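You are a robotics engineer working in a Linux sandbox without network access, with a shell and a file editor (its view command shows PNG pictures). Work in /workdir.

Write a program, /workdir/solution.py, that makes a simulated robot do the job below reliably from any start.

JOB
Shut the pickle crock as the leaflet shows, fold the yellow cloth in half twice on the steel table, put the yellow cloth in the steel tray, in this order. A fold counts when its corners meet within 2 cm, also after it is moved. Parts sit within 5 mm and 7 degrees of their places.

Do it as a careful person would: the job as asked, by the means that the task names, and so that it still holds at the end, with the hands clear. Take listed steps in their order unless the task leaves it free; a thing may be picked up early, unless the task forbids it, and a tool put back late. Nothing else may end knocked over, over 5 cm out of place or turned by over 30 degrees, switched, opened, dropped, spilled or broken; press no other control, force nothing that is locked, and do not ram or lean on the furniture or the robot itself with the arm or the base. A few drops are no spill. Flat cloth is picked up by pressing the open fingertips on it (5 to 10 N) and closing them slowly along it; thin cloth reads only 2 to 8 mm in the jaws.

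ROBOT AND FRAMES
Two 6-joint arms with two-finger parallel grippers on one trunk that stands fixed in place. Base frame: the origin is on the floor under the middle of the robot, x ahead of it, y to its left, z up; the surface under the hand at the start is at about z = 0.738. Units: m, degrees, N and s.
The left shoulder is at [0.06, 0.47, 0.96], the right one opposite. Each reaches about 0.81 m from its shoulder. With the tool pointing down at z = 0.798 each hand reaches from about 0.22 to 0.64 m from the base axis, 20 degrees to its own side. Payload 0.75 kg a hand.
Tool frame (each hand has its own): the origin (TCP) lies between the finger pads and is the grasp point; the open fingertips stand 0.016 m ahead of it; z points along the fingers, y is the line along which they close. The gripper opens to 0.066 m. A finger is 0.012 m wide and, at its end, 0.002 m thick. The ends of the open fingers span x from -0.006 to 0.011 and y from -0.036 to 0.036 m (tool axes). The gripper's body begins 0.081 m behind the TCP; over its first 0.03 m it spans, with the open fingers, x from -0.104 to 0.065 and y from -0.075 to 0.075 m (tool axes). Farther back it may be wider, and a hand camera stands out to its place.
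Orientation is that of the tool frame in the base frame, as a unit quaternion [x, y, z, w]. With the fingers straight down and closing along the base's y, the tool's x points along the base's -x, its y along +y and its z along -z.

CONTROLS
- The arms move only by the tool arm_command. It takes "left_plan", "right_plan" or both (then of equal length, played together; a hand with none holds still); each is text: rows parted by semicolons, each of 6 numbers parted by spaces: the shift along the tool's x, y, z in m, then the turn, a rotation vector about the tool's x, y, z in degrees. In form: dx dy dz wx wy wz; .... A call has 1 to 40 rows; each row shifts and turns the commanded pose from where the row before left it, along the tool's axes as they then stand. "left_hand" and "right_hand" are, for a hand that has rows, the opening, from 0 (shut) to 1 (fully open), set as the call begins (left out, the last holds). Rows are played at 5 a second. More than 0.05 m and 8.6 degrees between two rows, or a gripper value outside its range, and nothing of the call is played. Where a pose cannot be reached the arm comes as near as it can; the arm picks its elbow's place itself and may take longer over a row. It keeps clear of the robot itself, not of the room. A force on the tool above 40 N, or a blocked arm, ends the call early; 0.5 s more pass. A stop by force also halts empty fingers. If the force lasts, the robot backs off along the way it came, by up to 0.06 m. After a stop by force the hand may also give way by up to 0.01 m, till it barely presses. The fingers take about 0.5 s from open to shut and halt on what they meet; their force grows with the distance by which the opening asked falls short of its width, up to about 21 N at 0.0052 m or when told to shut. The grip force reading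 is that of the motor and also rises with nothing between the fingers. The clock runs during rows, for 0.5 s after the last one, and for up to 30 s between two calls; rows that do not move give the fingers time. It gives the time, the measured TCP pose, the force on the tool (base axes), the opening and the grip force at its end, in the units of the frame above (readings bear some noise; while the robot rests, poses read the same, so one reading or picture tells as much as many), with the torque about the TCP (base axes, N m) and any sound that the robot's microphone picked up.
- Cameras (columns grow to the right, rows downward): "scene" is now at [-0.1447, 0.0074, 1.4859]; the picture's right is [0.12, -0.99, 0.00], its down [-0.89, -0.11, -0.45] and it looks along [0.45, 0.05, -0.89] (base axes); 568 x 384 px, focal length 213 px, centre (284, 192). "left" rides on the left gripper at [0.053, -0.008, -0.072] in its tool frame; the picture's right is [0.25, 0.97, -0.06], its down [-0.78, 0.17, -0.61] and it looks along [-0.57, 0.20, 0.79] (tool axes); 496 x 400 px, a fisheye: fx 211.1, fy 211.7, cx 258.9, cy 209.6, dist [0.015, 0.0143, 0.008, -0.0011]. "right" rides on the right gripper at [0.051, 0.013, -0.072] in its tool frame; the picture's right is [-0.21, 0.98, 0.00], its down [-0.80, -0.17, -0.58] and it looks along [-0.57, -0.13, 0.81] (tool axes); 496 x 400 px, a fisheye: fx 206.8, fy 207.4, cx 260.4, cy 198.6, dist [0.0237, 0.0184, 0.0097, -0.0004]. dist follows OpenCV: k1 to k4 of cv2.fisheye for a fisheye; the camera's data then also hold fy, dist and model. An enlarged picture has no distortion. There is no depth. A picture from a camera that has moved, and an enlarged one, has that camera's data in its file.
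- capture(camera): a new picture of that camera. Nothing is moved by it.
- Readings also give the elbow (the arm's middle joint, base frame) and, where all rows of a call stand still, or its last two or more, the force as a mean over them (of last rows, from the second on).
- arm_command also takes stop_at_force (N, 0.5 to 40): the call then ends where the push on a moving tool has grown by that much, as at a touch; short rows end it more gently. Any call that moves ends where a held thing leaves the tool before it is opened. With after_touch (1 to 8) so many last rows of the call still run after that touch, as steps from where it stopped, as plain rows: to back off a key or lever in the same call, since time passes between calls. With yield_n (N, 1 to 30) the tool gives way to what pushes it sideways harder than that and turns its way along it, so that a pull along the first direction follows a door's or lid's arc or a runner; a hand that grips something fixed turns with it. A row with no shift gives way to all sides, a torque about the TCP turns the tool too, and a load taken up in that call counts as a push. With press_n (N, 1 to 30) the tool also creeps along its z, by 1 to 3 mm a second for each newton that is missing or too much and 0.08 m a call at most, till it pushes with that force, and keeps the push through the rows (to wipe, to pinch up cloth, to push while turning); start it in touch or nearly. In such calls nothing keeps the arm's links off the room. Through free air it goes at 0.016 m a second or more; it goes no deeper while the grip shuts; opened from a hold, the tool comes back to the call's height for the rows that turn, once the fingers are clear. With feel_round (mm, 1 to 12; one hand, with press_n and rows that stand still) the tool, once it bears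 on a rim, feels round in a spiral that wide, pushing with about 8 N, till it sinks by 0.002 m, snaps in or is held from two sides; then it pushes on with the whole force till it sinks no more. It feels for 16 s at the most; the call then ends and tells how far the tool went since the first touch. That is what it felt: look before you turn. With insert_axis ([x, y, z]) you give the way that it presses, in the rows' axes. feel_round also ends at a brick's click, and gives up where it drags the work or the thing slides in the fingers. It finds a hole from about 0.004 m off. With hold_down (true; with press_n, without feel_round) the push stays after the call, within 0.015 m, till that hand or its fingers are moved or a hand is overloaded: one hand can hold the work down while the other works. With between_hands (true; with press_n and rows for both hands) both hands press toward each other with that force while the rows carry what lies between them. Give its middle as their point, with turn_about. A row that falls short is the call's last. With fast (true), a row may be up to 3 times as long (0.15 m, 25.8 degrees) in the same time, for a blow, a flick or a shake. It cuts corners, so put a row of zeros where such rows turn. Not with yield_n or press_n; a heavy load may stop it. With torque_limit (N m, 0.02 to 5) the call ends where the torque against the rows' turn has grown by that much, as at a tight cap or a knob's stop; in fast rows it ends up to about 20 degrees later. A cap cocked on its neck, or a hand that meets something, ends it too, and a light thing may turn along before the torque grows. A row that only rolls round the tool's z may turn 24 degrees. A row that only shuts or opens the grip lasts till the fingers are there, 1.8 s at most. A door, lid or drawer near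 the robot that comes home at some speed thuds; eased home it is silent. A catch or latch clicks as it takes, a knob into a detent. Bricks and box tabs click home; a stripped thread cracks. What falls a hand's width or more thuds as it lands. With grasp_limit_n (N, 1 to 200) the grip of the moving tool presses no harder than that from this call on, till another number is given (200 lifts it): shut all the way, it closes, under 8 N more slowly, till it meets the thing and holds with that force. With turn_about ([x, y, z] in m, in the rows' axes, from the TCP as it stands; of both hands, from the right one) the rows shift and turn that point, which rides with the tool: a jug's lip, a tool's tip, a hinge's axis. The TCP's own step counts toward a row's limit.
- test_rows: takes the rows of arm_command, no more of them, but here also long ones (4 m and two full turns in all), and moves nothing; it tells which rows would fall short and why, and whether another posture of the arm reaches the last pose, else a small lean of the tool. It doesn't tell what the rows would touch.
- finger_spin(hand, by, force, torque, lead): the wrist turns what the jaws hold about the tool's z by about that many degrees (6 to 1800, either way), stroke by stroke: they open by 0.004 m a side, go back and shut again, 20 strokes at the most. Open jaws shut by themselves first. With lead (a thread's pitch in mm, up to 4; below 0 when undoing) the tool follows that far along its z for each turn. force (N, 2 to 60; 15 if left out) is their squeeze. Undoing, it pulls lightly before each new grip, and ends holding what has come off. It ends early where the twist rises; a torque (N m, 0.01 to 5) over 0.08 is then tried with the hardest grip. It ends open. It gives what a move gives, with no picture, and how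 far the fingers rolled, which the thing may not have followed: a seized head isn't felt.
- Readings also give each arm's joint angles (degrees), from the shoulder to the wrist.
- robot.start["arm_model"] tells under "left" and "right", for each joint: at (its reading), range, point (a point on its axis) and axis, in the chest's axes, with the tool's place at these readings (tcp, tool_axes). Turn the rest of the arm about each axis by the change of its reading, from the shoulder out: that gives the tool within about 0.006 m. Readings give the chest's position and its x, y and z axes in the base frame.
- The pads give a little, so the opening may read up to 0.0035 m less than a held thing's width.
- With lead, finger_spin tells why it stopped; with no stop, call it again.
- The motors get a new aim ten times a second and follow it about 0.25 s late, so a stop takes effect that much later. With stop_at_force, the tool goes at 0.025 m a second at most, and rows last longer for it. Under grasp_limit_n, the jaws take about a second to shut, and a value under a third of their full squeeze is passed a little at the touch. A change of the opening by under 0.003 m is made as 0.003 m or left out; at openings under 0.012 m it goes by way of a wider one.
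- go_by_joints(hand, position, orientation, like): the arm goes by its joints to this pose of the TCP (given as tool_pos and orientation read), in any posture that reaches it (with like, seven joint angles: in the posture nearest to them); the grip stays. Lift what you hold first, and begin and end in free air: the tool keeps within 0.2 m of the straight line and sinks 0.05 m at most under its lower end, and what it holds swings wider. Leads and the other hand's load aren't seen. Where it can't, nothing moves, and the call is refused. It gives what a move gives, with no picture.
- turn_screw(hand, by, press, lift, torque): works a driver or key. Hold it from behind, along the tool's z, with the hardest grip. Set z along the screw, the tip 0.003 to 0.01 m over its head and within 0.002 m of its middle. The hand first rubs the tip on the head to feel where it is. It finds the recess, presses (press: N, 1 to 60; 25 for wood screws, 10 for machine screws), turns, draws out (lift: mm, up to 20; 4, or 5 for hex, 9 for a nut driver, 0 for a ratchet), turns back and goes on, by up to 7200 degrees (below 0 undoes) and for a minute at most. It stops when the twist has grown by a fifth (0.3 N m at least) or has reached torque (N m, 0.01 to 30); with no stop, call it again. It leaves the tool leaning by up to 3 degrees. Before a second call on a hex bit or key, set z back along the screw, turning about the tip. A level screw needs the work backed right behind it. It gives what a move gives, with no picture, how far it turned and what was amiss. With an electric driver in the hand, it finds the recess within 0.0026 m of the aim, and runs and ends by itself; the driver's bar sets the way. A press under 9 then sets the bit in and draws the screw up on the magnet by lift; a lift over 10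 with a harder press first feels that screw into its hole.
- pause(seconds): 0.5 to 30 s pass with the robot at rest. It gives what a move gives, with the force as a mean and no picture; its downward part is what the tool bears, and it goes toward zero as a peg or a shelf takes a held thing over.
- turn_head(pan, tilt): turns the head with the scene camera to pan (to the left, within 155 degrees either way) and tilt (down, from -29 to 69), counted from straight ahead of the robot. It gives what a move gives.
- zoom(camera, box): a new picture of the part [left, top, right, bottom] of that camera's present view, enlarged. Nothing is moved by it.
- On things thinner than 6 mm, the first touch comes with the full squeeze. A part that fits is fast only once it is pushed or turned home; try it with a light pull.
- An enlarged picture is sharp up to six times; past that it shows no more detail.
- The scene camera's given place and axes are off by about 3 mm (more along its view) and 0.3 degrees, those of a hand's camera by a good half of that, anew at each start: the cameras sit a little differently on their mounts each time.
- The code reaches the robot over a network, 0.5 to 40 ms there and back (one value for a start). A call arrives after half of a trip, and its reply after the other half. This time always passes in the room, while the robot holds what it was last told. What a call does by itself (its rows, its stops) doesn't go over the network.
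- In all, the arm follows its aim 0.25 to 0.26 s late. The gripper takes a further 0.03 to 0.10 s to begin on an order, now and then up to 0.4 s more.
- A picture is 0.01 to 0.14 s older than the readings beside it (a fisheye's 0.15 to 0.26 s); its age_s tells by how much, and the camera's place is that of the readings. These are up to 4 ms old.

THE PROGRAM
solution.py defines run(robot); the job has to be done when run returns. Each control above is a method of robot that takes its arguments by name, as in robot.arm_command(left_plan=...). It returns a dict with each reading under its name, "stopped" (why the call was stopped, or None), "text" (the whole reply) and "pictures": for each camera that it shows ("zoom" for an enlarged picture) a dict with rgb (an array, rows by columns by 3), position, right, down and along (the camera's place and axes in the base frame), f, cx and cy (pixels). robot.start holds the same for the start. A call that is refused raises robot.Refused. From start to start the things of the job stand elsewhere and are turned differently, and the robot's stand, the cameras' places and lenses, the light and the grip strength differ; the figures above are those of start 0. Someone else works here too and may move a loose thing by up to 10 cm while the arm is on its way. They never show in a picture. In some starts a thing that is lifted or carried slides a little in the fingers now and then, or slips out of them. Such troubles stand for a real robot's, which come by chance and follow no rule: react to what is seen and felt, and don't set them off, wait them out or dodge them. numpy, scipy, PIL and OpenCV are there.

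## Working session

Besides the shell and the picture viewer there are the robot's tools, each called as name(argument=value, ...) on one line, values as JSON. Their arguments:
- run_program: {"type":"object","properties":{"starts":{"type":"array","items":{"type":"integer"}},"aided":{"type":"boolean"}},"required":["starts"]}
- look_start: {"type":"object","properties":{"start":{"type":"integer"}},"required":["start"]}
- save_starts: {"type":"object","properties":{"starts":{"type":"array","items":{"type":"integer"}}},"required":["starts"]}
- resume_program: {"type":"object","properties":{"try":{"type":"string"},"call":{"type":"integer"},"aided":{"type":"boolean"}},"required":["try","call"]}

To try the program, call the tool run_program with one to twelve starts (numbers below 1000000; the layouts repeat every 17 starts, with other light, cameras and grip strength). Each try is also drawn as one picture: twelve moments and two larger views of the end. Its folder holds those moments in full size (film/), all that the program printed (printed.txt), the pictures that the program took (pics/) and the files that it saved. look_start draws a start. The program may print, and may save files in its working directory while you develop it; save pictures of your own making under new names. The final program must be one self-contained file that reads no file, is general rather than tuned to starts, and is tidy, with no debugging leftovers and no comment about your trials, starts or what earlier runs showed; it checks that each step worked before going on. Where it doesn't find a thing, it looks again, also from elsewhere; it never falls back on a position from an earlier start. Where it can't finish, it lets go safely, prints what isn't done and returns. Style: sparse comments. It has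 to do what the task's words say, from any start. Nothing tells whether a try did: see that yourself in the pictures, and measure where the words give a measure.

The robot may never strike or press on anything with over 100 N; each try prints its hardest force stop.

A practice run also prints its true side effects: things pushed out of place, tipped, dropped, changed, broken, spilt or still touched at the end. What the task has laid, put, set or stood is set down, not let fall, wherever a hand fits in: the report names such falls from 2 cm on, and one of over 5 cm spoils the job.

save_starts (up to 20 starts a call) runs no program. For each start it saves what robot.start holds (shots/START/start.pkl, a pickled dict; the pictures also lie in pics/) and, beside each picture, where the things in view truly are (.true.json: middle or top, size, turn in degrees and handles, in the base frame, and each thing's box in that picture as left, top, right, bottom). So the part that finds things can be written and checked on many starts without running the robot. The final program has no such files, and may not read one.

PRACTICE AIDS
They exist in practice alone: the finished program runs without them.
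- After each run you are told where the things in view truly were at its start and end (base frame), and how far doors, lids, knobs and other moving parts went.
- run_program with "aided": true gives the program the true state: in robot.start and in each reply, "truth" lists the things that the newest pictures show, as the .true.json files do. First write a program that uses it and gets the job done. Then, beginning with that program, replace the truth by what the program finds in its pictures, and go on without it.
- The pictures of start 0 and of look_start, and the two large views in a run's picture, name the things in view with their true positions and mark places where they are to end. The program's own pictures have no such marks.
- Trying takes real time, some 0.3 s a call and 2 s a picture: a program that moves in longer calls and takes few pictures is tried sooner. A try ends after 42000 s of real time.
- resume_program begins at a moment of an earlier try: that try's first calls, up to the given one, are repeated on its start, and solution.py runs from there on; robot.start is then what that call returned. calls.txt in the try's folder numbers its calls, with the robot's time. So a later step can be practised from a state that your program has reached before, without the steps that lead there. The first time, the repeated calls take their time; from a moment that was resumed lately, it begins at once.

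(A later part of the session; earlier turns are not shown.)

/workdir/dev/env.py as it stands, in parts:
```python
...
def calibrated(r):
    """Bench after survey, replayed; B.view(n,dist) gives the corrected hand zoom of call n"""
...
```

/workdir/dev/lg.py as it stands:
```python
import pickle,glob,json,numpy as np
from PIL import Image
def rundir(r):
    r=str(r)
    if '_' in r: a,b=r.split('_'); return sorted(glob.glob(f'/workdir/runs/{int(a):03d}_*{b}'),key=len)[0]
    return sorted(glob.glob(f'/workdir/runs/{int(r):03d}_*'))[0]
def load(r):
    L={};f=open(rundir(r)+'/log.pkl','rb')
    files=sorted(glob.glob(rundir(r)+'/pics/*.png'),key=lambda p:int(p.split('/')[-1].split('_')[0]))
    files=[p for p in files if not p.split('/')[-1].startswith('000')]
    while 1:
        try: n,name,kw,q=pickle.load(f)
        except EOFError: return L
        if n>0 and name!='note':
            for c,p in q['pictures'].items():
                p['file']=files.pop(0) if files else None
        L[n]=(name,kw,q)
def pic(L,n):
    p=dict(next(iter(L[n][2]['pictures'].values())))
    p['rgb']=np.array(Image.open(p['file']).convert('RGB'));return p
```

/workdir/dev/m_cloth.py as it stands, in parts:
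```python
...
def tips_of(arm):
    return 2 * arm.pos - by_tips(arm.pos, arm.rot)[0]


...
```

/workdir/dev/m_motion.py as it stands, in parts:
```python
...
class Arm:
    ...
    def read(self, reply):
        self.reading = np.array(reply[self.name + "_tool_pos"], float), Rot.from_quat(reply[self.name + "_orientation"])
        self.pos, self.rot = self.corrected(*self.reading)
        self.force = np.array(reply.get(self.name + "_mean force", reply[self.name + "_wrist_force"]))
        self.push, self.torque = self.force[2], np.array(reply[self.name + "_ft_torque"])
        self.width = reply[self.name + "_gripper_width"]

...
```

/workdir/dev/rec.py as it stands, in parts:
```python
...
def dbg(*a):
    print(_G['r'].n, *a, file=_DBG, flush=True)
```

```bash
cd /workdir/dev; EX='calib' ./dd 51 12 1 2 | cut -c1-170 | tr -s ' '; cat show.py last.py a23.py
```

```text
== 12
25 look [449 56] [301 400] -3.0 [3 1 1 4]
26 state [310 263 0] [294 -17 1] [ 269 -414 0] [ -28 -396 4] 0
37 press 8 [-1.5 0.6 0.8] T0.02 [-2.9 -4.2 -2.9] T0.02
43 STOP stopped in row 1 (right hand): the held thing left the tool; the commanded pose is now the measured one
46 pinch [2. 2.] [2. 2.] [15 7]
48 hang [266 261 75] [ 30 -13 61] [ -12 -402 45] [ -27 -395 44] 0.08
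55 look [409 59] [154 399] -0.6 [ 8 1 1 10]
56 state [340 262 1] [-2 -5 0] [ -5 -404 0] [ -18 -397 8] 1
63 press 4 [-1.6 3.5 -0.7] T0.04 [-2.3 -0.8 -2.4] T-0.03
70 look [464 22] [407 150] -2.5 [ 4 18 3 12]
71 state [661 82 2] [-5 5 0] [-402 13 0] [-394 25 8] 1
92 press 18 [ 1.7 -1.5 1.7] T-0.12 [-1.4 -2.3 1.9] T-0.08
95 STOP stopped in row 1 (left hand): the held thing left the tool; the commanded pose is now the measured one
96 STOP stopped in row 1 (left hand): the held thing left the tool; the commanded pose is now the measured one
98 STOP stopped in row 1 (left hand): the held thing left the tool; the commanded pose is now the measured one
101 STOP ["left hand out of reach, approached as far as the arm can: row 1 (row 1: the arm would meet the robot's body; short by 0.003 m and 0.0 degrees)"]
101 pinch [2.3 2.3] [1.7 2.3] [18 11]
103 lifted sp 106 [-38 -14 -41] [-8 12 9] [1.7 2. ]
104 lowest -24
104 SETBACK the lower layer is not in the fingers
110 look [447 32] [393 151] 4.1 [ 9 10 6 20]
111 state [634 114 1] [ 2 -8 0] [-392 -43 0] [-388 -23 13] 1
118 press 4 [-1.5 0.7 -1.7] T-0.05 [-0.3 -2. -4.5] T-0.03
124 look [471 25] [396 149] -0.9 [15 7 4 15]
125 state [665 91 1] [ 1 -8 0] [-394 -5 0] [-389 13 13] 1
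132 press 5 [ 3.7 -1.3 3.6] T-0.13 [-0.6 -1.6 1.2] T-0.06
142 pinch [2. 3.8] [1.7 3.5] [27 2]
144 lifted sp 107 [-40 -13 -22] [-7 24 13] [1.7 3.5]
145 lowest -19
145 SETBACK the lower layer is not in the fingers
151 look [452 13] [392 149] -1.4 [17 7 2 16]
152 state [644 77 1] [ 2 -8 0] [-393 -5 0] [-387 22 7] 1
160 press 6 [-1.5 2.7 -1.8] T0.02 [ 0. -2.6 -4.5] T-0.02
166 look [466 20] [392 149] -1.6 [17 8 2 15]
167 state [658 84 1] [ 2 -8 0] [-391 -2 0] [-386 24 7] 1
180 press 9 [ 0.2 -0.5 3.5] T-0.12 [-0.6 -1. 0.4] T-0.08
190 pinch [1.7 2.6] [1.7 2.6] [26 2]
192 lifted sp 109 [-47 -15 -27] [-7 26 9] [1.7 2.6]
193 lowest -30
193 SETBACK the lower layer is not in the fingers
199 look [441 17] [390 149] 0.4 [16 5 4 22]
200 state [632 86 2] [ 3 -11 0] [-391 -14 0] [-385 8 16] 1
210 press 6 [ 0.1 0.3 -1.6] T0.06 [-1.3 -3.8 -4.1] T-0.03
216 look [467 21] [389 150] -2.4 [21 5 3 21]
217 state [659 81 2] [ 3 -10 0] [-388 10 0] [-381 27 19] 1
228 press 7 [ 1.5 -0.9 4.4] T-0.15 [ 0.3 -0.3 0.1] T-0.08
230 STOP stopped in row 1 (right hand): the held thing left the tool; the commanded pose is now the measured one
239 pinch [2. 1.7] [2. 1.7] [25 17]
241 lifted sp 113 [-39 7 -35] [-17 24 -1] [2. 1.7]
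242 lowest -24
242 fold_second:1153 < fold:1209 < persist:39 < main:1299 < run:1277 Setback('the lower layer is not in the fingers')
== 1
25 look [458 -71] [303 398] -0.5 [145 2 1 0]
26 state [307 126 1] [297 3 2] [ 296 -396 1] [ 203 -248 2] 0
35 press 6 [-4.3 3.8 -3.8] T0.03 [-3.5 -1. -0.7] T-0.07
42 pinch [2.2 2.1] [2.2 2. ] [-2 6]
44 hang [254 129 61] [ 4 -10 304] [ -2 -397 311] [ -25 -383 67] 0.07
51 look [458 -67] [295 395] -1.0 [18 1 4 6]
52 state [317 135 1] [284 -12 1] [ 271 -395 1] [ 0 -386 13] 0
60 press 5 [ 2. 1.9 -3. ] T-0.09 [-2. -1.1 -0.6] T-0.04
67 pinch [2. 2.1] [1.8 2.1] [13 27]
68 STOP ['left hand out of reach, approached as far as the arm can: row 22 (row 22: the arm is stretched; short by 0.007 m and 0.0 degrees)']
68 SETBACK a pose is out of reach
74 look [534 -69] [127 400] 4.5 [16 1 2 3]
75 state [504 130 6] [ 44 -17 1] [ 52 -389 1] [ 18 -375 15] 0
90 press 11 [-2.3 3.9 -2.7] T0.02 [-2.4 2. -1.1] T0.05
94 STOP stopped in row 1 (left hand): the held thing left the tool; the commanded pose is now the measured one
97 pinch [2.1 2.3] [2. 2.3] [ 9 16]
98 STOP ['left hand out of reach, approached as far as the arm can: row 12 (row 12: the arm is stretched; short by 0.005 m and 0.0 degrees)']
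98 SETBACK a pose is out of reach
104 look [598 -67] [ 86 403] 6.3 [ 7 2 3 12]
105 state [595 139 1] [-30 -23 1] [ 1 -408 6] [ -19 -381 6] 0
120 press 12 [-1. 2. -2.] T0.06 [-1.6 -1.4 1.3] T-0.07
123 STOP stopped in row 1 (right hand): the held thing left the tool; the commanded pose is now the measured one
127 pinch [7.2 8.8] [2.9 8.7] [ 8 14]
128 STOP ['right hand out of reach, approached as far as the arm can: row 5 (row 5: joint 2 at its end (1 is at the shoulder); short by 0.01 m and 0.0 degrees)']
128 SETBACK a pose is out of reach
134 look [616 -72] [ 90 402] 11.1 [37 13 7 11]
135 state [556 122 3] [ 30 -13 3] [ 70 -390 9] [ 55 -370 4] 0
136 STOP ['right hand out of reach, approached as far as the arm can: row 16 (row 16: the arm is stretched; short by 0.034 m and 0.0 degrees)']
136 send:191 < move:210 < press:1014 < pinch:1043 < spread_out:1103 < fold:1213 < persist:39 < main:1299 < run:1277 Setback('a pose is out of reach')
== 2
25 look [428 -69] [302 395] -0.6 [ 6 105 1 5]
26 state [283 132 1] [295 -10 1] [ 106 -269 2] [ -16 -398 4] 0
50 press 19 [ 1.4 0.5 -3.5] T0.05 [ 7.2 7.1 -0.3] T-0.13
57 pinch [1.9 2.2] [1.9 1.9] [13 26]
58 STOP ['left hand out of reach, approached as far as the arm can: row 24 (row 24: the arm is stretched; short by 0.005 m and 0.0 degrees)']
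58 SETBACK a pose is out of reach
64 look [533 -65] [133 401] 1.9 [3 5 1 1]
65 state [524 130 5] [20 -4 1] [ 7 -395 1] [ -2 -386 5] 0
80 press 10 [ 2.4 0.5 -3. ] T0.03 [0.2 1.2 0.9] T0.04
84 STOP stopped in row 1 (left hand): the held thing left the tool; the commanded pose is now the measured one
87 pinch [3. 2.2] [3. 2.2] [11 19]
88 STOP ['left hand out of reach, approached as far as the arm can: row 13 (row 13: the arm is stretched; short by 0.017 m and 0.0 degrees)']
88 SETBACK a pose is out of reach
94 look [581 -64] [ 97 411] 1.1 [12 7 9 13]
95 state [572 140 7] [-12 -22 8] [ -9 -403 2] [ 32 -384 1] 0
112 press 13 [-2.3 2.3 -2.1] T0.02 [-0.9 1.6 3.7] T-0.04
116 STOP stopped in row 1 (right hand): the held thing left the tool; the commanded pose is now the measured one
119 pinch [4.4 7. ] [4.1 2.6] [10 16]
120 STOP ['left hand out of reach, approached as far as the arm can: row 7 (row 7: the arm is stretched; short by 0.005 m and 0.0 degrees)']
120 SETBACK a pose is out of reach
126 look [596 -59] [113 399] 2.5 [ 2 1 7 20]
127 state [579 143 8] [ 13 -31 4] [ 38 -397 3] [ 41 -389 1] 0
139 press 9 [-1.2 1.3 -1.6] T0.09 [ 1.3 -0.1 2.5] T-0.09
146 pinch [0. 2.6] [0. 2.6] [ 5 12]
146 pinch:1053 < spread_out:1103 < fold:1213 < persist:39 < main:1299 < run:1277 Setback('the fingers have missed the cloth')
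import sys
from lg import *; from mont import mont
# show.py cols scale run:n,n,n run:n..  (n may be a-b)
F=[]
for a in sys.argv[3:]:
    r,ns=a.split(':');L=load(r)
    for n in ns.split(','):
        lo,hi=(n.split('-')*2)[:2]
        F+=[next(iter(L[k][2]['pictures'].values()))['file'] for k in range(int(lo),int(hi)+1) if k in L and L[k][2]['pictures']]
mont(F,'/workdir/v/a.png',int(sys.argv[1]),float(sys.argv[2]))
import sys
from lg import *; from mont import mont
# last.py cols height run starts(comma) indices(comma, negative from the end)
F=[]
for s in sys.argv[4].split(','):
    P=sorted(glob.glob(rundir(sys.argv[3]+'_start'+s)+'/pics/*.png'),key=lambda p:int(p.split('/')[-1].split('_')[0]))
    F+=[P[int(i)] for i in sys.argv[5].split(',')]
H=int(sys.argv[2]);c=int(sys.argv[1]);I=[Image.open(f).convert('RGB') for f in F];I=[i.resize((i.width*H//i.height,H),Image.LANCZOS) for i in I]
rows=[I[k:k+c] for k in range(0,len(I),c)];W=Image.new('RGB',(max(sum(i.width+2 for i in r) for r in rows),(H+2)*len(rows)))
for y,r in enumerate(rows):
    x=0
    for i in r: W.paste(i,(x,y*(H+2)));x+=i.width+2
W.save('/workdir/v/a.png')
import sys
from lg import *
from scipy.spatial.transform import Rotation as Rot
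np.set_printoptions(precision=2,suppress=True)
L=load(sys.argv[1]);h=sys.argv[2]
for n in range(int(sys.argv[3]),int(sys.argv[4])+1):
    nm,k,q=L[n]
    if h+'_tool_pos' in q: print(n,q[h+'_tool_pos'],Rot.from_quat(q[h+'_orientation']).apply([0,0,1]),q[h+'_gripper_width'],[int(a) for a in q[h+'_joint angles']],q[h+'_wrist_force'])
```

```bash
cd /workdir/dev; python show.py 3 0.9 51_start12:55,70,103 51_start1:25,44,51; python a23.py 51_start12 left 72 102; cat env.py
```

```text
72 [0.2639, 0.1035, 0.8031] [-0.01 -0.41 -0.91] 0.0438 [54, 20, 0, 120, 37, 23, 108] [-2.0, 3.0, 1.0]
73 [0.2637, 0.0993, 0.7738] [-0.01 -0.42 -0.91] 0.0438 [54, 25, 0, 120, 48, 19, 96] [-0.1, -1.1, 1.8]
74 [0.2637, 0.0993, 0.7737] [-0.01 -0.42 -0.91] 0.0438 [54, 26, 0, 120, 48, 19, 96] [1.6, 0.0, 1.4]
75 [0.2623, 0.0967, 0.7616] [-0.02 -0.43 -0.9 ] 0.0438 [54, 28, 0, 119, 54, 19, 90] [-3.2, 4.2, 12.7]
76 [0.263, 0.0966, 0.7619] [-0.02 -0.43 -0.9 ] 0.0438 [54, 28, 0, 119, 53, 19, 91] [-3.4, 4.3, 11.2]
77 [0.2637, 0.0964, 0.7618] [-0.02 -0.42 -0.91] 0.0435 [54, 28, 0, 119, 51, 19, 93] [-3.0, 4.1, 14.7]
78 [0.2637, 0.0964, 0.7618] [-0.02 -0.42 -0.91] 0.0435 [54, 28, 0, 119, 51, 19, 93] [-3.9, 3.9, 16.1]
79 [0.265, 0.0949, 0.7614] [-0.01 -0.42 -0.91] 0.0435 [54, 28, 0, 119, 51, 18, 93] [-1.9, 2.2, 14.4]
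80 [0.2665, 0.0944, 0.7614] [ 0.   -0.42 -0.91] 0.0438 [54, 28, 0, 119, 51, 18, 93] [-0.3, 0.1, 11.9]
81 [0.2667, 0.094, 0.7612] [ 0.01 -0.42 -0.91] 0.0438 [54, 28, 0, 119, 51, 17, 93] [-1.2, 0.3, 11.8]
82 [0.2665, 0.0938, 0.7611] [ 0.02 -0.43 -0.9 ] 0.0438 [55, 28, 0, 119, 52, 16, 92] [-0.6, -1.0, 12.8]
83 [0.2667, 0.0935, 0.7609] [ 0.03 -0.42 -0.91] 0.0438 [55, 28, 0, 119, 51, 16, 93] [0.0, 0.6, 12.3]
84 [0.2667, 0.0935, 0.7609] [ 0.03 -0.42 -0.91] 0.0438 [55, 28, 0, 119, 51, 16, 93] [0.1, 0.6, 12.2]
85 [0.2664, 0.0933, 0.7606] [ 0.04 -0.43 -0.9 ] 0.0438 [55, 28, 0, 119, 52, 15, 92] [-0.4, 0.6, 10.0]
86 [0.2662, 0.0933, 0.7604] [ 0.05 -0.42 -0.91] 0.0438 [56, 28, 0, 119, 51, 14, 93] [-1.1, -0.4, 11.0]
87 [0.266, 0.0938, 0.7603] [ 0.06 -0.42 -0.9 ] 0.0441 [56, 28, 0, 120, 51, 13, 93] [1.0, -1.7, 9.5]
88 [0.266, 0.0936, 0.7604] [ 0.06 -0.42 -0.9 ] 0.0441 [56, 28, 0, 120, 52, 13, 93] [0.1, -2.1, 9.5]
89 [0.2658, 0.0936, 0.7601] [ 0.06 -0.42 -0.9 ] 0.0441 [56, 28, 0, 120, 52, 13, 92] [-0.6, -1.5, 11.6]
90 [0.2657, 0.0933, 0.7599] [ 0.07 -0.43 -0.9 ] 0.0441 [56, 28, 0, 120, 53, 12, 91] [-0.7, -1.5, 10.3]
91 [0.2657, 0.0933, 0.7597] [ 0.08 -0.42 -0.9 ] 0.0441 [57, 28, 0, 120, 51, 12, 93] [1.0, -2.3, 8.6]
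92 [0.2655, 0.0931, 0.7596] [ 0.09 -0.42 -0.9 ] 0.0444 [57, 28, 0, 121, 53, 11, 91] [-0.5, -1.7, 10.1]
93 [0.2629, 0.0928, 0.76] [ 0.09 -0.42 -0.9 ] 0.0386 [57, 27, 0, 121, 51, 11, 93] [-1.5, 2.0, 10.5]
94 [0.2605, 0.0924, 0.7601] [ 0.08 -0.42 -0.9 ] 0.0336 [57, 27, 0, 121, 52, 11, 92] [-2.6, 1.8, 13.3]
95 [0.2553, 0.0919, 0.7609] [ 0.07 -0.42 -0.9 ] 0.0252 [58, 27, 0, 121, 53, 11, 91] [0.1, -0.4, 2.9]
96 [0.2528, 0.0912, 0.7614] [ 0.06 -0.42 -0.91] 0.018 [58, 27, 0, 121, 51, 12, 93] [0.5, 0.4, 3.5]
97 [0.2527, 0.0901, 0.7618] [ 0.06 -0.42 -0.9 ] 0.0125 [58, 27, 0, 121, 52, 12, 92] [0.2, -0.9, 4.6]
98 [0.253, 0.0899, 0.7634] [ 0.07 -0.42 -0.9 ] 0.0035 [58, 27, 0, 121, 51, 12, 93] [-0.2, 0.6, 5.2]
99 [0.2534, 0.0892, 0.7647] [ 0.07 -0.43 -0.9 ] 0.0023 [58, 26, 0, 121, 52, 12, 92] [-0.2, 0.4, 5.4]
100 [0.2527, 0.0908, 0.775] [ 0.06 -0.42 -0.91] 0.0017 [58, 25, 0, 121, 43, 13, 100] [1.3, -2.2, -3.3]
101 [0.2525, 0.0902, 0.7754] [ 0.06 -0.42 -0.9 ] 0.0017 [58, 25, 0, 121, 44, 13, 100] [1.8, -3.2, -1.1]
102 [0.2687, 0.0983, 0.8078] [-0.02 -0.4  -0.91] 0.0017 [53, 21, 0, 117, 35, 26, 109] [0.4, -3.0, -3.7]
import sys,os,time
from lg import *; from mont import mont; from survey import things
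np.set_printoptions(precision=1,suppress=True,linewidth=200)
for _f in os.environ.get('MODS','m_motion m_vision m_scene').split():
    if os.path.exists(f'/workdir/dev/{_f}.py'): exec(compile(open(f'/workdir/dev/{_f}.py').read(),f'/workdir/dev/{_f}.py','exec'))
S10=[1,2,6,9,10,12,13,14,16,17,21,22]
def show(V,sets,scale=1):
    im=cv2.resize(V.rgb,None,fx=scale,fy=scale)
    for U,col in sets:
        for u in np.reshape(U,(-1,2)):
            if np.all(abs(u)<5000): cv2.circle(im,tuple((((u+.5)*scale-.5)*16).astype(int)),12,col,-1,cv2.LINE_AA,4)
    return im
def gray(a,lo,hi): return np.repeat((np.clip((a-lo)/(hi-lo),0,1)*255).astype(np.uint8)[...,None],3,2)
def dbg(*a): print(*a)
class Replay:
    """answers calls from a log, in order"""
    Refused=KeyError
    def __init__(s,r):
        s.L=load(r);s.n=0;s.start=dict(s.L[0][2]);s.start['pictures']={c:dict(p,rgb=np.array(Image.open(rundir(r)+f'/pics/000_{c}.png').convert('RGB'))) for c,p in s.start['pictures'].items()}
    def __getattr__(s,name):
        def call(**kw):
            s.n+=1;nm,k,q=s.L[s.n];assert nm==name,(s.n,nm,name)
            return dict(q,pictures={c:pic(s.L,s.n) for c in q['pictures']})
        return call

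if os.path.exists('/workdir/v/a.png'): os.remove('/workdir/v/a.png')

def calibrated(r):
    """Bench after survey, replayed; B.view(n,dist) gives the corrected hand zoom of call n"""
    R=Replay(r);B=Bench(R);B.survey();L=R.L
    def view(n,dist=.15):
        a=B.body.left if L[n][1]['camera']=='left' else B.body.right
        a.read(L[max(k for k in range(n) if 'left_tool_pos' in L[k][2])][2])
        V=View(pic(L,n),dist);V.correct(a.reading[0],a.error_basis(*a.reading)@a.errors);return V
    def true(n,name):
        for k in range(n,-1,-1):
            c=[t for t in L[k][2].get('truth') or [] if t['name']==name]
            if c: return c
    B.view,B.L,B.true=view,L,true;B.off=B.board-true(22,'crock work board')[0]['centre']-[0,0,.004]
    return B

def offline(r):
    """Bench and Cloth without a robot; table height from the truth"""
    L=load(r);B=Bench.__new__(Bench);B.body=B.eyes=None;B.L=L
    B.learn_colours(View(pic(L,min(n for n in L if L[n][0]=='zoom'))))
    T={t['name']:t for n in range(8) for t in L[n][2].get('truth') or []}
    B.table=T['crock work board']['centre'][2]-.004
    return B,Cloth(B)
```

View /workdir/v/a.png

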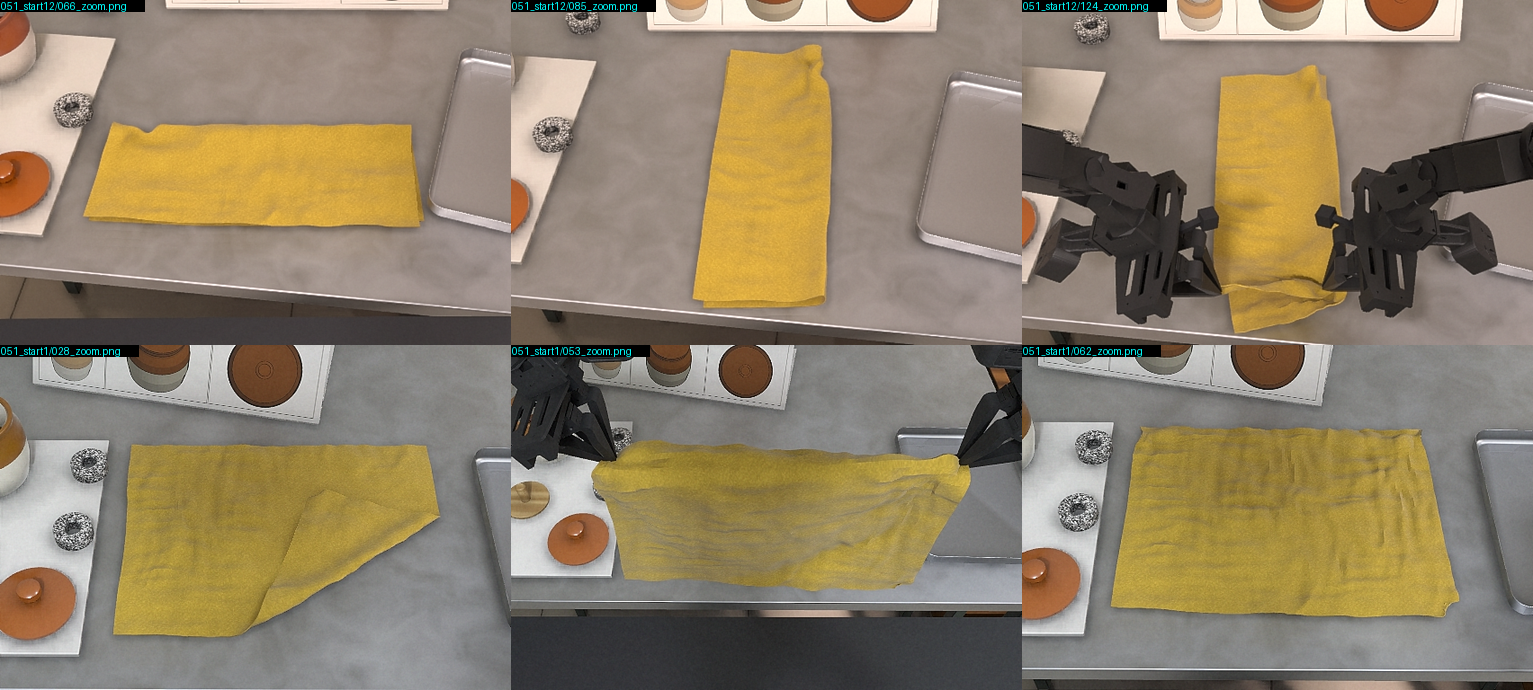

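```bash
cd /workdir/dev; cat lg.py; cat > a26.py <<'E'
# drift of the TCP while closing in end pinches
import sys
from lg import *
from scipy.spatial.transform import Rotation as Rot
np.set_printoptions(precision=1,suppress=True,linewidth=200)
for run in sys.argv[1:]:
  for d in sorted(glob.glob(f'/workdir/runs/{int(run):03d}_*')):
    s=d.split('start')[-1];L=load(f'{run}_start{s}');T=[l.split() for l in open(d+'/dbg.txt')]
    for i,t in enumerate(T):
        if t[1]=='lifted':
            p=[int(u[0]) for u in T[:i] if u[1]=='press'][-1];e=[int(u[0]) for u in T[:i] if u[1]=='pinch'][-1]-2
            o=[]
            for h in('left','right'):
                a,b=L[p][2],L[e][2]
                o+=[f"{h[0]} dx{(b[h+'_tool_pos'][0]-a[h+'_tool_pos'][0])*1000:5.1f} F{a[h+'_wrist_force'][2]:4.0f} j6 {a[h+'_joint angles'][5]:3.0f} w{b[h+'_gripper_width']*1000:4.1f}"]
            print(run,s,*o,' '.join(t[4:])[:40])
E
python a26.py 50 51
```

```text
import pickle,glob,json,numpy as np
from PIL import Image
def rundir(r):
    r=str(r)
    if '_' in r: a,b=r.split('_'); return sorted(glob.glob(f'/workdir/runs/{int(a):03d}_*{b}'),key=len)[0]
    return sorted(glob.glob(f'/workdir/runs/{int(r):03d}_*'))[0]
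def load(r):
    L={};f=open(rundir(r)+'/log.pkl','rb')
    files=sorted(glob.glob(rundir(r)+'/pics/*.png'),key=lambda p:int(p.split('/')[-1].split('_')[0]))
    files=[p for p in files if not p.split('/')[-1].startswith('000')]
    while 1:
        try: n,name,kw,q=pickle.load(f)
        except EOFError: return L
        if n>0 and name!='note':
            for c,p in q['pictures'].items():
                p['file']=files.pop(0) if files else None
        L[n]=(name,kw,q)
def pic(L,n):
    p=dict(next(iter(L[n][2]['pictures'].values())))
    p['rgb']=np.array(Image.open(p['file']).convert('RGB'));return p
50 0 l dx  1.1 F  11 j6  13 w10.8 r dx  1.8 F  13 j6  16 w11.9 [-35 -10 -54] [-4 10 -2] [ 1.9 11.9]
50 0 l dx  1.4 F  14 j6  18 w13.0 r dx  2.7 F  14 j6  14 w11.1 [-40 -6 -40] [-5 -3 26] [2.2 4.1]
50 0 l dx  1.3 F  12 j6  14 w12.4 r dx  0.4 F  14 j6  18 w11.3 [-6 10 8] [-8 1 26] [3. 4.6]
50 10 l dx  2.6 F  13 j6  17 w12.2 r dx  0.3 F  11 j6  20 w13.0 [-4 20 -2] [-6 23 5] [4.7 3.2]
50 11 l dx  2.4 F  16 j6  16 w11.2 r dx  2.2 F  10 j6  18 w13.6 [-8 10 -3] [-6 16 25] [8.4 2.8]
50 11 l dx  2.9 F  16 j6  19 w11.0 r dx  1.3 F  12 j6  17 w12.8 [-4 29 2] [ 1 37 37] [2.4 2.8]
50 11 l dx  0.8 F  17 j6  16 w12.6 r dx  1.5 F  13 j6  21 w11.0 [-6 31 2] [ 3 40 32] [2.8 2.2]
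50 3 l dx  2.2 F  12 j6  19 w11.5 r dx  1.2 F  13 j6  26 w12.3 [-5 19 -3] [-2 3 25] [2.8 9.1]
50 3 l dx  2.7 F  14 j6  23 w11.2 r dx  0.4 F  13 j6  24 w11.5 [-4 16 2] [-3 4 31] [3.5 3.8]
50 3 l dx  2.3 F  14 j6  25 w10.5 r dx  2.9 F  14 j6  22 w12.3 [-4 20 4] [-2 10 33] [3.2 8. ]
50 5 l dx  3.5 F  13 j6  17 w11.0 r dx  1.9 F  12 j6  19 w13.7 [-4 12 -2] [-4 2 17] [2.7 3. ]
50 6 l dx  2.5 F  15 j6  21 w11.9 r dx  1.4 F  14 j6  25 w11.6 [-4 24 -1] [-4 29 13] [ 3.7 10.2]
50 7 l dx  1.7 F  13 j6  20 w12.8 r dx  1.8 F  15 j6  24 w12.8 [ 0 29 -1] [-10 31 5] [3.2 3.6]
50 7 l dx  1.8 F  13 j6  23 w12.8 r dx  0.5 F  13 j6  26 w13.6 [136 29 -37] [151 29 -53] [ 3.2 10. ]
50 9 l dx  1.7 F  10 j6  13 w13.6 r dx  0.3 F  10 j6  18 w12.3 [ 2 9 -5] [ 1 15 -1] [2.8 3.5]
51 12 l dx-12.1 F  10 j6  11 w 2.3 r dx -2.0 F  13 j6  21 w 2.3 [-38 -14 -41] [-8 12 9] [1.7 2. ]
51 12 l dx  0.0 F  10 j6  18 w 2.0 r dx  0.3 F  12 j6  22 w 3.8 [-40 -13 -22] [-7 24 13] [1.7 3.5]
51 12 l dx  2.2 F  10 j6  16 w 1.7 r dx  1.7 F  13 j6  22 w 2.6 [-47 -15 -27] [-7 26 9] [1.7 2.6]
51 12 l dx  2.8 F   8 j6  18 w 2.0 r dx  2.1 F  14 j6  21 w 1.7 [-39 7 -35] [-17 24 -1] [2. 1.7]
51 13 l dx  0.3 F  12 j6  17 w 4.7 r dx -0.8 F  13 j6  20 w10.7 [-4 14 -5] [-4 16 0] [ 4.7 10.6]
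51 14 l dx  0.3 F   9 j6  13 w 6.3 r dx  1.2 F  17 j6  22 w 8.0 [-8 6 10] [-8 12 14] [2. 4.5]
51 15 l dx  1.5 F  14 j6  11 w 3.1 r dx  1.3 F  14 j6  21 w 4.2 [-3 12 -3] [-4 16 -1] [2.9 4. ]
51 4 l dx  1.3 F  13 j6  19 w 2.2 r dx  2.3 F  14 j6  28 w 4.5 [-11 12 -13] [-6 7 17] [2.2 4.3]
51 8 l dx -0.7 F  13 j6  17 w 2.1 r dx  1.0 F  14 j6  29 w 6.6 [-8 9 -2] [-8 13 5] [2.1 5.5]
```

```bash
cd /workdir/dev; EX='calib\|look\|press\|hang\|drawn\|STOP\|lowest' ./dd 51 4 8 13 14 15 | cut -c1-130 | tr -s ' ' | grep -v ' 0$' | sed 's/\[ /[/g'; python last.py 4 260 51 13,15 -6,-5,-4,-1
```

```text
== 4
45 pinch [1.9 6. ] [1.9 1.9] [2 7]
55 state [390 192 3] [7 4 1] [3 -393 1] [0 -394 7] 1
66 SETBACK a pose is out of reach
70 state [717 135 3] [4 -6 1] [-388 -1 1] [-388 2 6] 1
94 pinch [2.2 4.5] [2.2 4.3] [13 5]
96 lifted sp 103 [-11 12 -13] [-6 7 17] [2.2 4.3]
104 over 10 T [-38 -20 17] [3 -6 1] [-46 -7 7] [-46 -13 34] 11
107 over 10 T [-37 -22 18] [3 -6 1] [-46 -9 7] [-45 -16 34] 10
110 over 10 T [-37 -22 18] [3 -5 1] [-45 -9 7] [-44 -15 34] 9
115 swept 9 T [-7 -17 52] [3 -5 1] [-23 -7 20] [11 -5 6]
132 ironed 11 T [-16 -22 9] [3 -6 1] [-1 -11 12] [13 -2 4]
153 ironed 10 T [-8 -19 8] [4 -6 1] [1 -11 16] [13 0 2]
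159 SETBACK a pose is out of reach
163 state [517 143 2] [5 -5 1] [2 -10 12] [13 1 4] 2
163 FOLD2 [5 -5] [2 -10] [13 1] [2 4 12 1] 0.27 max 16 17
198 pinch [8.1] [8.] [2]
199 grasp [522 108 2] [4 -5 1] [-1 -10 11] [12 0 4]
201 before [680 -44 2] [4 -5 1] [0 -11 13] [13 -1 4]
203 rim [666 -188 2] [3 -6 1] [1 -12 11] [13 -3 6]
209 TRAY [1 -1] [2 -16] [12 -5] [7 9 16 5] 0.24 max 16 19
== 8
48 pinch [2. 1.8] [2. 1.7] [8 10]
58 state [354 185 2] [6 3 1] [6 -395 1] [0 -396 7] 1
72 state [657 130 2] [1 -7 1] [-365 2 1] [-365 7 7] 1
94 pinch [2.1 6.6] [2.1 5.5] [24 13]
96 lifted sp 105 [-8 9 -2] [-8 13 5] [2.1 5.5]
104 over 8 T [-25 -19 15] [2 -6 1] [-33 -10 12] [-34 -6 19] -1
109 swept 7 T [9 -15 53] [2 -6 1] [-10 -15 14] [-1 -4 10]
125 ironed 15 T [-17 -18 9] [0 -6 1] [-5 -11 11] [3 -1 7]
145 ironed 9 T [-4 -28 8] [2 -6 1] [3 -10 10] [4 0 7]
151 SETBACK a pose is out of reach
155 state [484 133 2] [3 -6 1] [2 -9 11] [5 1 5] 2
155 FOLD2 [3 -6] [2 -9] [5 1] [2 5 11 1] 0.26 max 10 13
189 pinch [10.6] [10.4] [8]
190 grasp [491 115 2] [2 -6 1] [-3 -10 11] [4 1 5]
192 before [572 -32 2] [1 -6 1] [-6 -10 11] [4 0 5]
194 rim [569 -161 2] [2 -5 1] [-4 -10 9] [4 0 5]
200 TRAY [0 -1] [-5 -11] [3 -1] [6 9 15 5] 0.23 max 13 15
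== 13
49 pinch [2.2 2. ] [2. 2.] [8 12]
59 state [327 125 3] [3 5 1] [-8 -392 1] [-10 -393 7] 1
76 state [638 71 3] [5 -3 1] [-391 1 1] [-391 3 7] 1
102 pinch [4.7 10.7] [4.7 10.6] [24 20]
104 lifted sp 110 [-4 14 -5] [-4 16 0] [4.7 10.6]
112 over 4 T [-40 -16 19] [4 -3 1] [-42 -4 16] [-43 -2 21] 6
115 over 4 T [-41 -15 21] [5 -2 1] [-43 -3 18] [-44 -1 23] 8
118 over 4 T [-33 -23 18] [5 -3 1] [-36 -11 15] [-37 -9 19] 1
123 swept 3 T [28 -19 48] [5 -2 1] [-2 -6 18] [8 -7 17]
140 ironed 2 T [-11 -19 8] [3 -2 1] [5 -4 13] [10 -3 11]
160 ironed -1 T [3 -24 6] [4 -1 2] [7 -2 13] [11 -2 12]
179 ironed 9 T [11 -29 6] [5 -1 1] [9 -2 13] [14 0 12]
185 state [498 87 2] [4 0 1] [8 -1 9] [14 2 8] 2
185 FOLD2 [4 0] [8 -1] [14 2] [2 8 9 1] 0.25 max 14 15
217 pinch [8.2] [7.] [4]
218 grasp [508 72 2] [4 0 1] [7 -7 9] [13 1 8]
220 before [545 -107 2] [4 -1 1] [3 -9 10] [12 -4 8]
222 rim [529 -245 3] [4 1 1] [8 -16 9] [14 -5 4]
228 TRAY [3 6] [8 -18] [11 -5] [8 14 15 9] 0.24 max 25 25
== 14
45 pinch [2. 2.] [2. 2.] [10 13]
55 state [316 190 2] [2 3 1] [4 -395 1] [0 -393 5] 1
73 state [620 78 3] [0 -2 1] [-379 5 1] [-377 9 5] 1
91 pinch [6.3 8. ] [2. 4.5] [20 18]
93 lifted sp 112 [-8 6 10] [-8 12 14] [2. 4.5]
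101 over 7 T [-36 -18 15] [0 -2 1] [-45 -14 24] [-45 -8 28] 9
104 over 7 T [-36 -20 14] [1 -2 1] [-45 -18 24] [-45 -12 28] 9
107 over 7 T [-36 -19 13] [1 -2 1] [-46 -15 23] [-45 -10 27] 9
112 swept 6 T [-2 -17 48] [2 -3 1] [-59 -17 12] [3 -7 4]
129 ironed 8 T [-22 -21 6] [0 -2 1] [-12 -9 7] [2 -6 5]
149 ironed 9 T [-9 -29 6] [1 -2 1] [-3 -10 7] [2 -4 5]
168 ironed 13 T [4 -17 4] [0 -2 1] [-8 1 9] [-1 0 5]
174 state [501 82 3] [0 -3 1] [-7 -3 8] [0 -1 5] 2
174 FOLD2 [0 -3] [-7 -3] [0 -1] [3 5 8 1] 0.25 max 8 10
210 pinch [12.5] [12.] [1]
211 grasp [505 72 3] [0 -3 1] [-6 -3 6] [0 -1 5]
213 before [431 -58 3] [-2 -3 1] [-7 0 6] [-1 -1 5]
215 rim [413 -170 3] [0 -2 1] [-7 -4 6] [0 -1 5]
221 TRAY [-1 -1] [-5 -8] [3 -6] [7 8 10 5] 0.23 max 9 10
== 15
42 pinch [2. 2.] [2. 2.] [10 12]
52 state [325 202 3] [8 3 1] [-1 -395 1] [-6 -395 7] 1
66 state [630 67 3] [1 -3 1] [-386 3 1] [-387 8 7] 1
88 pinch [3.1 4.2] [2.9 4. ] [23 24]
90 lifted sp 102 [-3 12 -3] [-4 16 -1] [2.9 4. ]
98 over 5 T [-42 -21 14] [2 -4 1] [-46 -12 11] [-47 -9 13] 9
101 over 6 T [-42 -20 15] [3 -4 1] [-46 -11 12] [-47 -8 15] 10
104 over 5 T [-40 -21 14] [3 -4 1] [-44 -12 11] [-45 -10 13] 8
109 swept 5 T [18 -18 46] [3 -4 1] [-8 -23 9] [12 -8 19]
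126 ironed 7 T [-7 -28 9] [3 -3 1] [0 -12 7] [15 -4 15]
143 ironed 8 T [7 -26 7] [2 -4 1] [7 -11 8] [18 -3 10]
159 ironed 13 T [11 -29 8] [3 -4 1] [13 -11 8] [19 -1 8]
165 state [502 89 2] [4 -3 1] [15 -10 8] [19 2 9] 2
165 FOLD2 [4 -3] [15 -10] [19 2] [2 9 8 1] 0.26 max 19 20
200 pinch [4.8] [4.8] [5]
201 grasp [520 63 2] [3 -4 1] [12 -15 8] [20 -5 8]
203 before [484 -35 2] [2 -4 1] [9 -18 8] [18 -11 9]
205 rim [501 -178 7] [1 -1 6] [6 -11 24] [17 -9 19]
211 TRAY [-1 4] [9 -15] [17 -10] [7 13 13 5] 0.24 max 23 24
```

View /workdir/v/a.png

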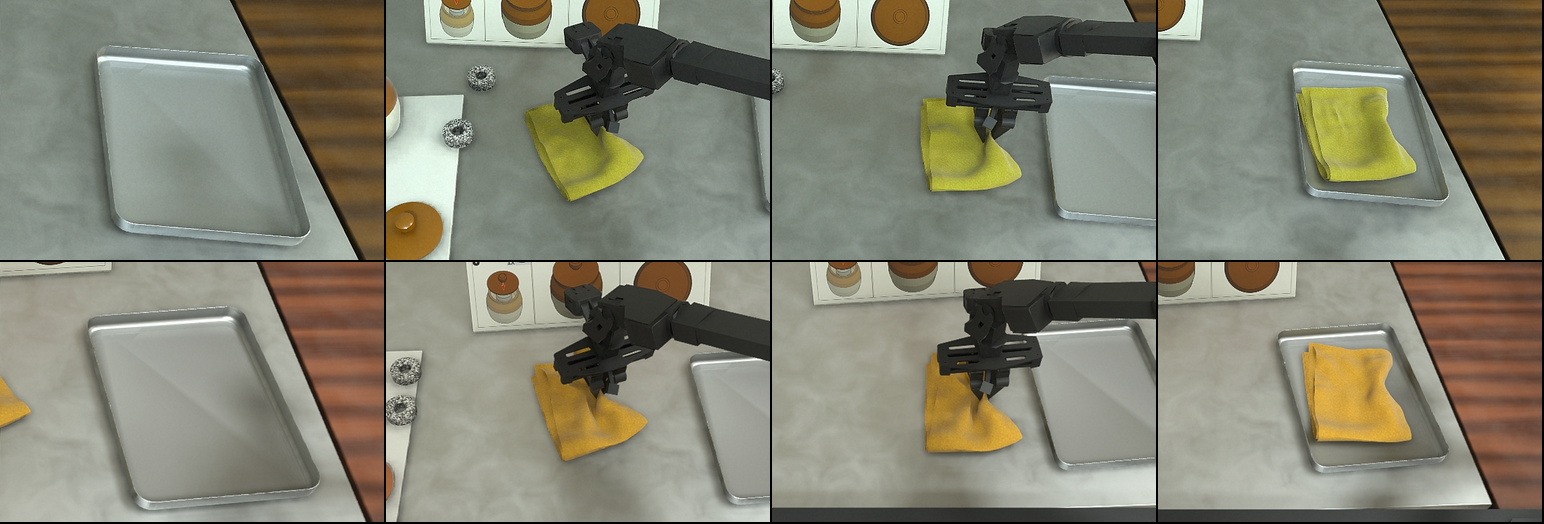

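```bash
cd /workdir/dev; cat > a27.py <<'E'
import os;os.environ['MODS']='m_motion m_vision m_scene m_cloth'
from env import *
run=sys.argv[1]
for s in sys.argv[2:]:
    B=calibrated(f'{run}_start{s}');L=B.L;T=[l.split() for l in open(rundir(f'{run}_start{s}')+'/dbg.txt')]
    print(s,'err',np.degrees(B.body.left.errors[:8]),B.body.left.errors[11:]*1000)
    for i,t in enumerate(T):
        if t[1]=='lifted':
            p=[int(u[0]) for u in T[:i] if u[1]=='press'][-1];n=[int(u[2]) for u in T[:i] if u[1]=='press'][-1]
            for a in B.body.arms[:1]:
                o=[]
                for k in range(p-n,p+8):
                    a.read(L[k][2]);y=a.rot.apply([0,1,0]);y*=np.sign(y[0])
                    o+=[('| ' if k==p+1 else '')+f"z{(tips_of(a)[2]-B.table)*1000:.1f} r{y[2]*100:.0f} F{a.push:.0f} T{a.torque[1]*100:.0f},"]
                print(a.name,*o)
            break
E
python a27.py 51 12 4 8 13 14 15 | grep -v calib
```

```text
12 err [ 1.7 -0.6  0.1 -4.  -0.4  0.3 -0.3  1.1] [ 6.1 -0.5  1.5  0.8  0.2 -4.2]
left z16.4 r2 F2 T7, z4.3 r1 F12 T-21, z4.6 r1 F12 T-29, z4.5 r0 F15 T-35, z4.5 r0 F15 T-33, z4.0 r2 F14 T-26, z4.0 r3 F12 T-29, z3.7 r3 F11 T-23, z3.6 r4 F12 T-16, z3.4 r5 F12 T-24, z3.4 r5 F12 T-22, z3.0 r7 F11 T-17, z2.7 r8 F11 T-19, z2.6 r8 F11 T-22, z2.7 r8 F9 T-16, z2.3 r10 F10 T-15, z2.1 r10 F10 T-15, z1.9 r11 F9 T-15, z1.7 r12 F10 T-12, | z2.1 r12 F11 T-29, z2.2 r12 F13 T-31, z3.0 r11 F17 T-9, z3.5 r11 F4 T-1, z3.9 r11 F3 T-1, z5.5 r11 F4 T-2, z6.9 r11 F5 T-1,
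4 err [ 1.1 -0.5  0.6 -2.4 -0.4  0.1  0.2  2.7] [ 2.7 -1.3 -0.6  0.8  6.1 -4.6]
left z17.8 r-0 F2 T9, z5.4 r1 F8 T-5, z5.1 r2 F12 T-18, z5.3 r0 F16 T-35, z5.2 r1 F14 T-21, z5.1 r1 F14 T-22, z4.7 r2 F15 T-27, z4.6 r3 F15 T-24, z4.4 r4 F14 T-21, z4.2 r5 F12 T-21, z4.2 r5 F12 T4, | z4.3 r6 F12 T-15, z4.1 r6 F12 T-16, z4.3 r6 F12 T-10, z4.6 r7 F12 T-11, z4.8 r6 F13 T-7, z5.2 r6 F12 T-4, z5.3 r6 F11 T2,
8 err [-0.2 -0.7  0.6  1.7 -1.3 -0.1  0.   0.4] [ 3.8 -1.   2.1  0.4 -1.9 -1.6]
left z17.1 r0 F2 T3, z4.5 r1 F11 T-15, z4.6 r1 F14 T-36, z4.5 r1 F12 T-19, z4.6 r2 F12 T-22, z4.4 r3 F10 T-19, z4.0 r4 F12 T-20, z4.1 r4 F13 T3, z4.1 r4 F13 T2, z4.1 r4 F13 T3, z4.2 r4 F13 T6, | z4.1 r5 F11 T-29, z4.4 r5 F10 T-19, z4.5 r5 F10 T-13, z4.7 r5 F10 T-16, z4.5 r5 F10 T-14, z4.7 r5 F11 T-6, z4.7 r4 F12 T-1,
13 err [ 1.1 -0.5  0.9 -1.7 -1.6 -0.4 -0.1 -0.9] [ 5.6 -0.  -1.6 -5.6 -4.1 -3.9]
left z14.1 r1 F2 T4, z5.4 r1 F9 T-26, z5.4 r1 F11 T-27, z5.5 r0 F13 T-34, z5.4 r0 F16 T-32, z5.0 r1 F16 T-33, z4.7 r2 F15 T-36, z4.7 r2 F14 T-32, z4.6 r3 F14 T-12, z4.6 r3 F13 T-23, z4.6 r3 F14 T-20, z4.7 r4 F13 T19, z4.7 r4 F15 T19, z4.7 r4 F15 T16, z4.7 r3 F12 T-11, | z4.8 r4 F12 T-13, z5.3 r4 F3 T1, z5.4 r4 F2 T-4, z5.3 r4 F2 T-7, z5.7 r4 F3 T0, z6.1 r4 F2 T1, z6.3 r4 F1 T0,
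14 err [ 1.4 -0.5  0.1 -2.3 -0.5 -0.1 -0.1  1.1] [  5.5  -0.7   0.8 -12.7   1.4  -6.7]
left z14.5 r1 F2 T5, z3.5 r1 F9 T-25, z3.6 r0 F13 T-37, z3.6 r1 F9 T-21, z3.7 r2 F7 T-13, z3.7 r2 F8 T-14, z3.3 r2 F9 T-11, | z3.4 r3 F8 T-9, z3.5 r3 F8 T-18, z3.6 r3 F9 T-11, z3.7 r3 F8 T-19, z3.8 r3 F9 T-13, z3.4 r3 F9 T-10, z3.4 r3 F10 T-12,
15 err [-0.1 -0.  -0.2  2.2 -0.2 -0.3 -0.2 -1.6] [ 4.5 -1.8  0.6 -1.  -5.9 -3.4]
left z17.0 r1 F2 T3, z4.9 r0 F10 T-17, z4.8 r1 F12 T-36, z4.6 r0 F14 T-41, z4.8 r0 F14 T-27, z4.6 r1 F15 T-30, z4.5 r3 F13 T-33, z4.6 r3 F14 T-12, z4.6 r3 F16 T-16, z4.5 r3 F15 T-17, z4.6 r3 F15 T8, | z4.5 r4 F15 T30, z4.2 r4 F13 T-17, z4.4 r4 F12 T-29, z4.6 r4 F12 T-18, z4.9 r4 F12 T-12, z4.8 r4 F12 T-6, z4.8 r4 F12 T-11,
```

```bash
cd /workdir/dev; cat lay.py survey.py; python lay.py
```

```text
from survey import things
import numpy as np
for s in range(17):
    T=things(s)
    c=T['yellow cloth'][0]
    f=lambda n:' '.join('(%d,%d)'%tuple(1000*np.array(x.get('centre',x.get('top'))[:2])) for x in T.get(n,[]))
    print(s,str((np.array(c['own_corners'])[:,:2]*1000).astype(int).tolist()).replace(' ',''),'T',f('cloth tray'),int(T['cloth tray'][0]['yaw']),'C',f('pickle crock'),'B',f('crock work board'),int(T['crock work board'][0]['yaw']),'D',f('wooden disc'),'R',f('stone ring'),'L',f('crock lid'))
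import json,pickle,numpy as np,glob,sys
def things(s):
    T={}
    for c in ['scene','left','right']:
        for x in json.load(open(f'/workdir/shots/{s}/pics/000_{c}.true.json'))['things']:
            L=T.setdefault(x['name'],[])
            if not any(y.get('centre',y.get('top'))==x.get('centre',x.get('top')) for y in L): L.append(x)
    return T
if __name__=='__main__':
  S=sorted([int(p.split('/')[-1]) for p in glob.glob('shots/*')],key=lambda s:(s%17,s))
  for s in S:
    T=things(s)
    f=lambda n:' '.join('(%d,%d%s)'%(1000*x.get('centre',x.get('top'))[0],1000*x.get('centre',x.get('top'))[1],' T%d'%x['tilt'] if x.get('tilt') else '') for x in T.get(n,[]))
    print(s,'D',f('wooden disc'),'R',f('stone ring'),'L',f('crock lid'),'C',f('pickle crock'),'cl',f('yellow cloth'),T['yellow cloth'][0]['lies_open'],'tr',f('cloth tray'),int(T['cloth tray'][0]['yaw']))
0 [[290,163],[270,-233],[568,-244],[584,153]] T (464,-397) -103 C (525,335) B (423,291) -89 D (398,345) R (528,217) (599,233) L (320,242)
1 [[306,135],[509,-113],[602,-261],[603,138]] T (442,-417) -91 C (549,316) B (446,274) -90 D (422,330) R (445,195) (554,188) L (342,228)
2 [[287,134],[271,-264],[393,-135],[582,124]] T (421,-400) -85 C (533,304) B (429,266) -92 D (351,365) R (422,167) (685,168) L (323,223)
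3 [[351,224],[387,-171],[683,-141],[644,254]] T (548,-275) -81 C (553,429) B (454,379) -85 D (399,475) R (506,306) (570,290) L (355,323)
4 [[394,175],[422,-221],[719,-196],[687,200]] T (581,-352) -100 C (576,382) B (478,330) -85 D (449,383) R (465,249) (652,248) L (379,274)
5 [[312,130],[324,-267],[622,-254],[606,143]] T (458,-400) -92 C (526,334) B (426,285) -86 D (353,369) R (469,216) (568,213) L (326,231)
6 [[380,129],[412,-267],[709,-239],[676,150]] T (577,-367) -89 C (566,339) B (468,287) -84 D (354,387) R (524,215) (597,224) L (369,231)
7 [[332,136],[366,-259],[663,-231],[626,165]] T (502,-391) -77 C (555,336) B (456,285) -85 D (340,374) R (484,213) (572,192) L (357,229)
8 [[352,189],[342,-207],[640,-211],[647,186]] T (502,-330) -88 C (586,376) B (483,334) -90 D (459,389) R (471,257) (642,259) L (379,287)
9 [[296,83],[258,-312],[555,-337],[590,59]] T (423,-456) -94 C (552,239) B (446,207) -95 D (426,297) R (441,129) (627,124) L (338,170)
10 [[281,248],[319,-146],[615,-114],[574,281]] T (457,-294) -89 C (508,462) B (411,408) -83 D (352,491) R (457,341) (591,335) L (313,350)
11 [[315,163],[285,-232],[582,-251],[609,146]] T (466,-378) -105 C  B (477,297) -94 D (419,402) R (464,201) (698,210) L (370,258)
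12 [[313,261],[285,-135],[582,-153],[607,244]] T (449,-284) -106 C (600,421) B (493,390) -96 D (475,447) R (501,300) (732,301) L (385,355)
13 [[250,122],[263,-275],[561,-261],[544,136]] T (453,-405) -96 C (495,321) B (394,275) -88 D (327,364) R (470,175) (600,150) L (292,224)
14 [[251,197],[220,-198],[517,-218],[545,178]] T (372,-345) -84 C (527,359) B (422,323) -93 D (376,424) R (636,227) (467,240) L (315,282)
15 [[240,195],[259,-201],[556,-184],[535,213]] T (423,-313) -85 C (506,396) B (404,350) -88 D (378,405) R (437,264) (518,269) L (302,300)
16 [[376,194],[355,-202],[653,-215],[670,183]] T (503,-324) -89 C (627,373) B (523,333) -91 D (464,429) R (560,260) (733,344) L (418,288)
```

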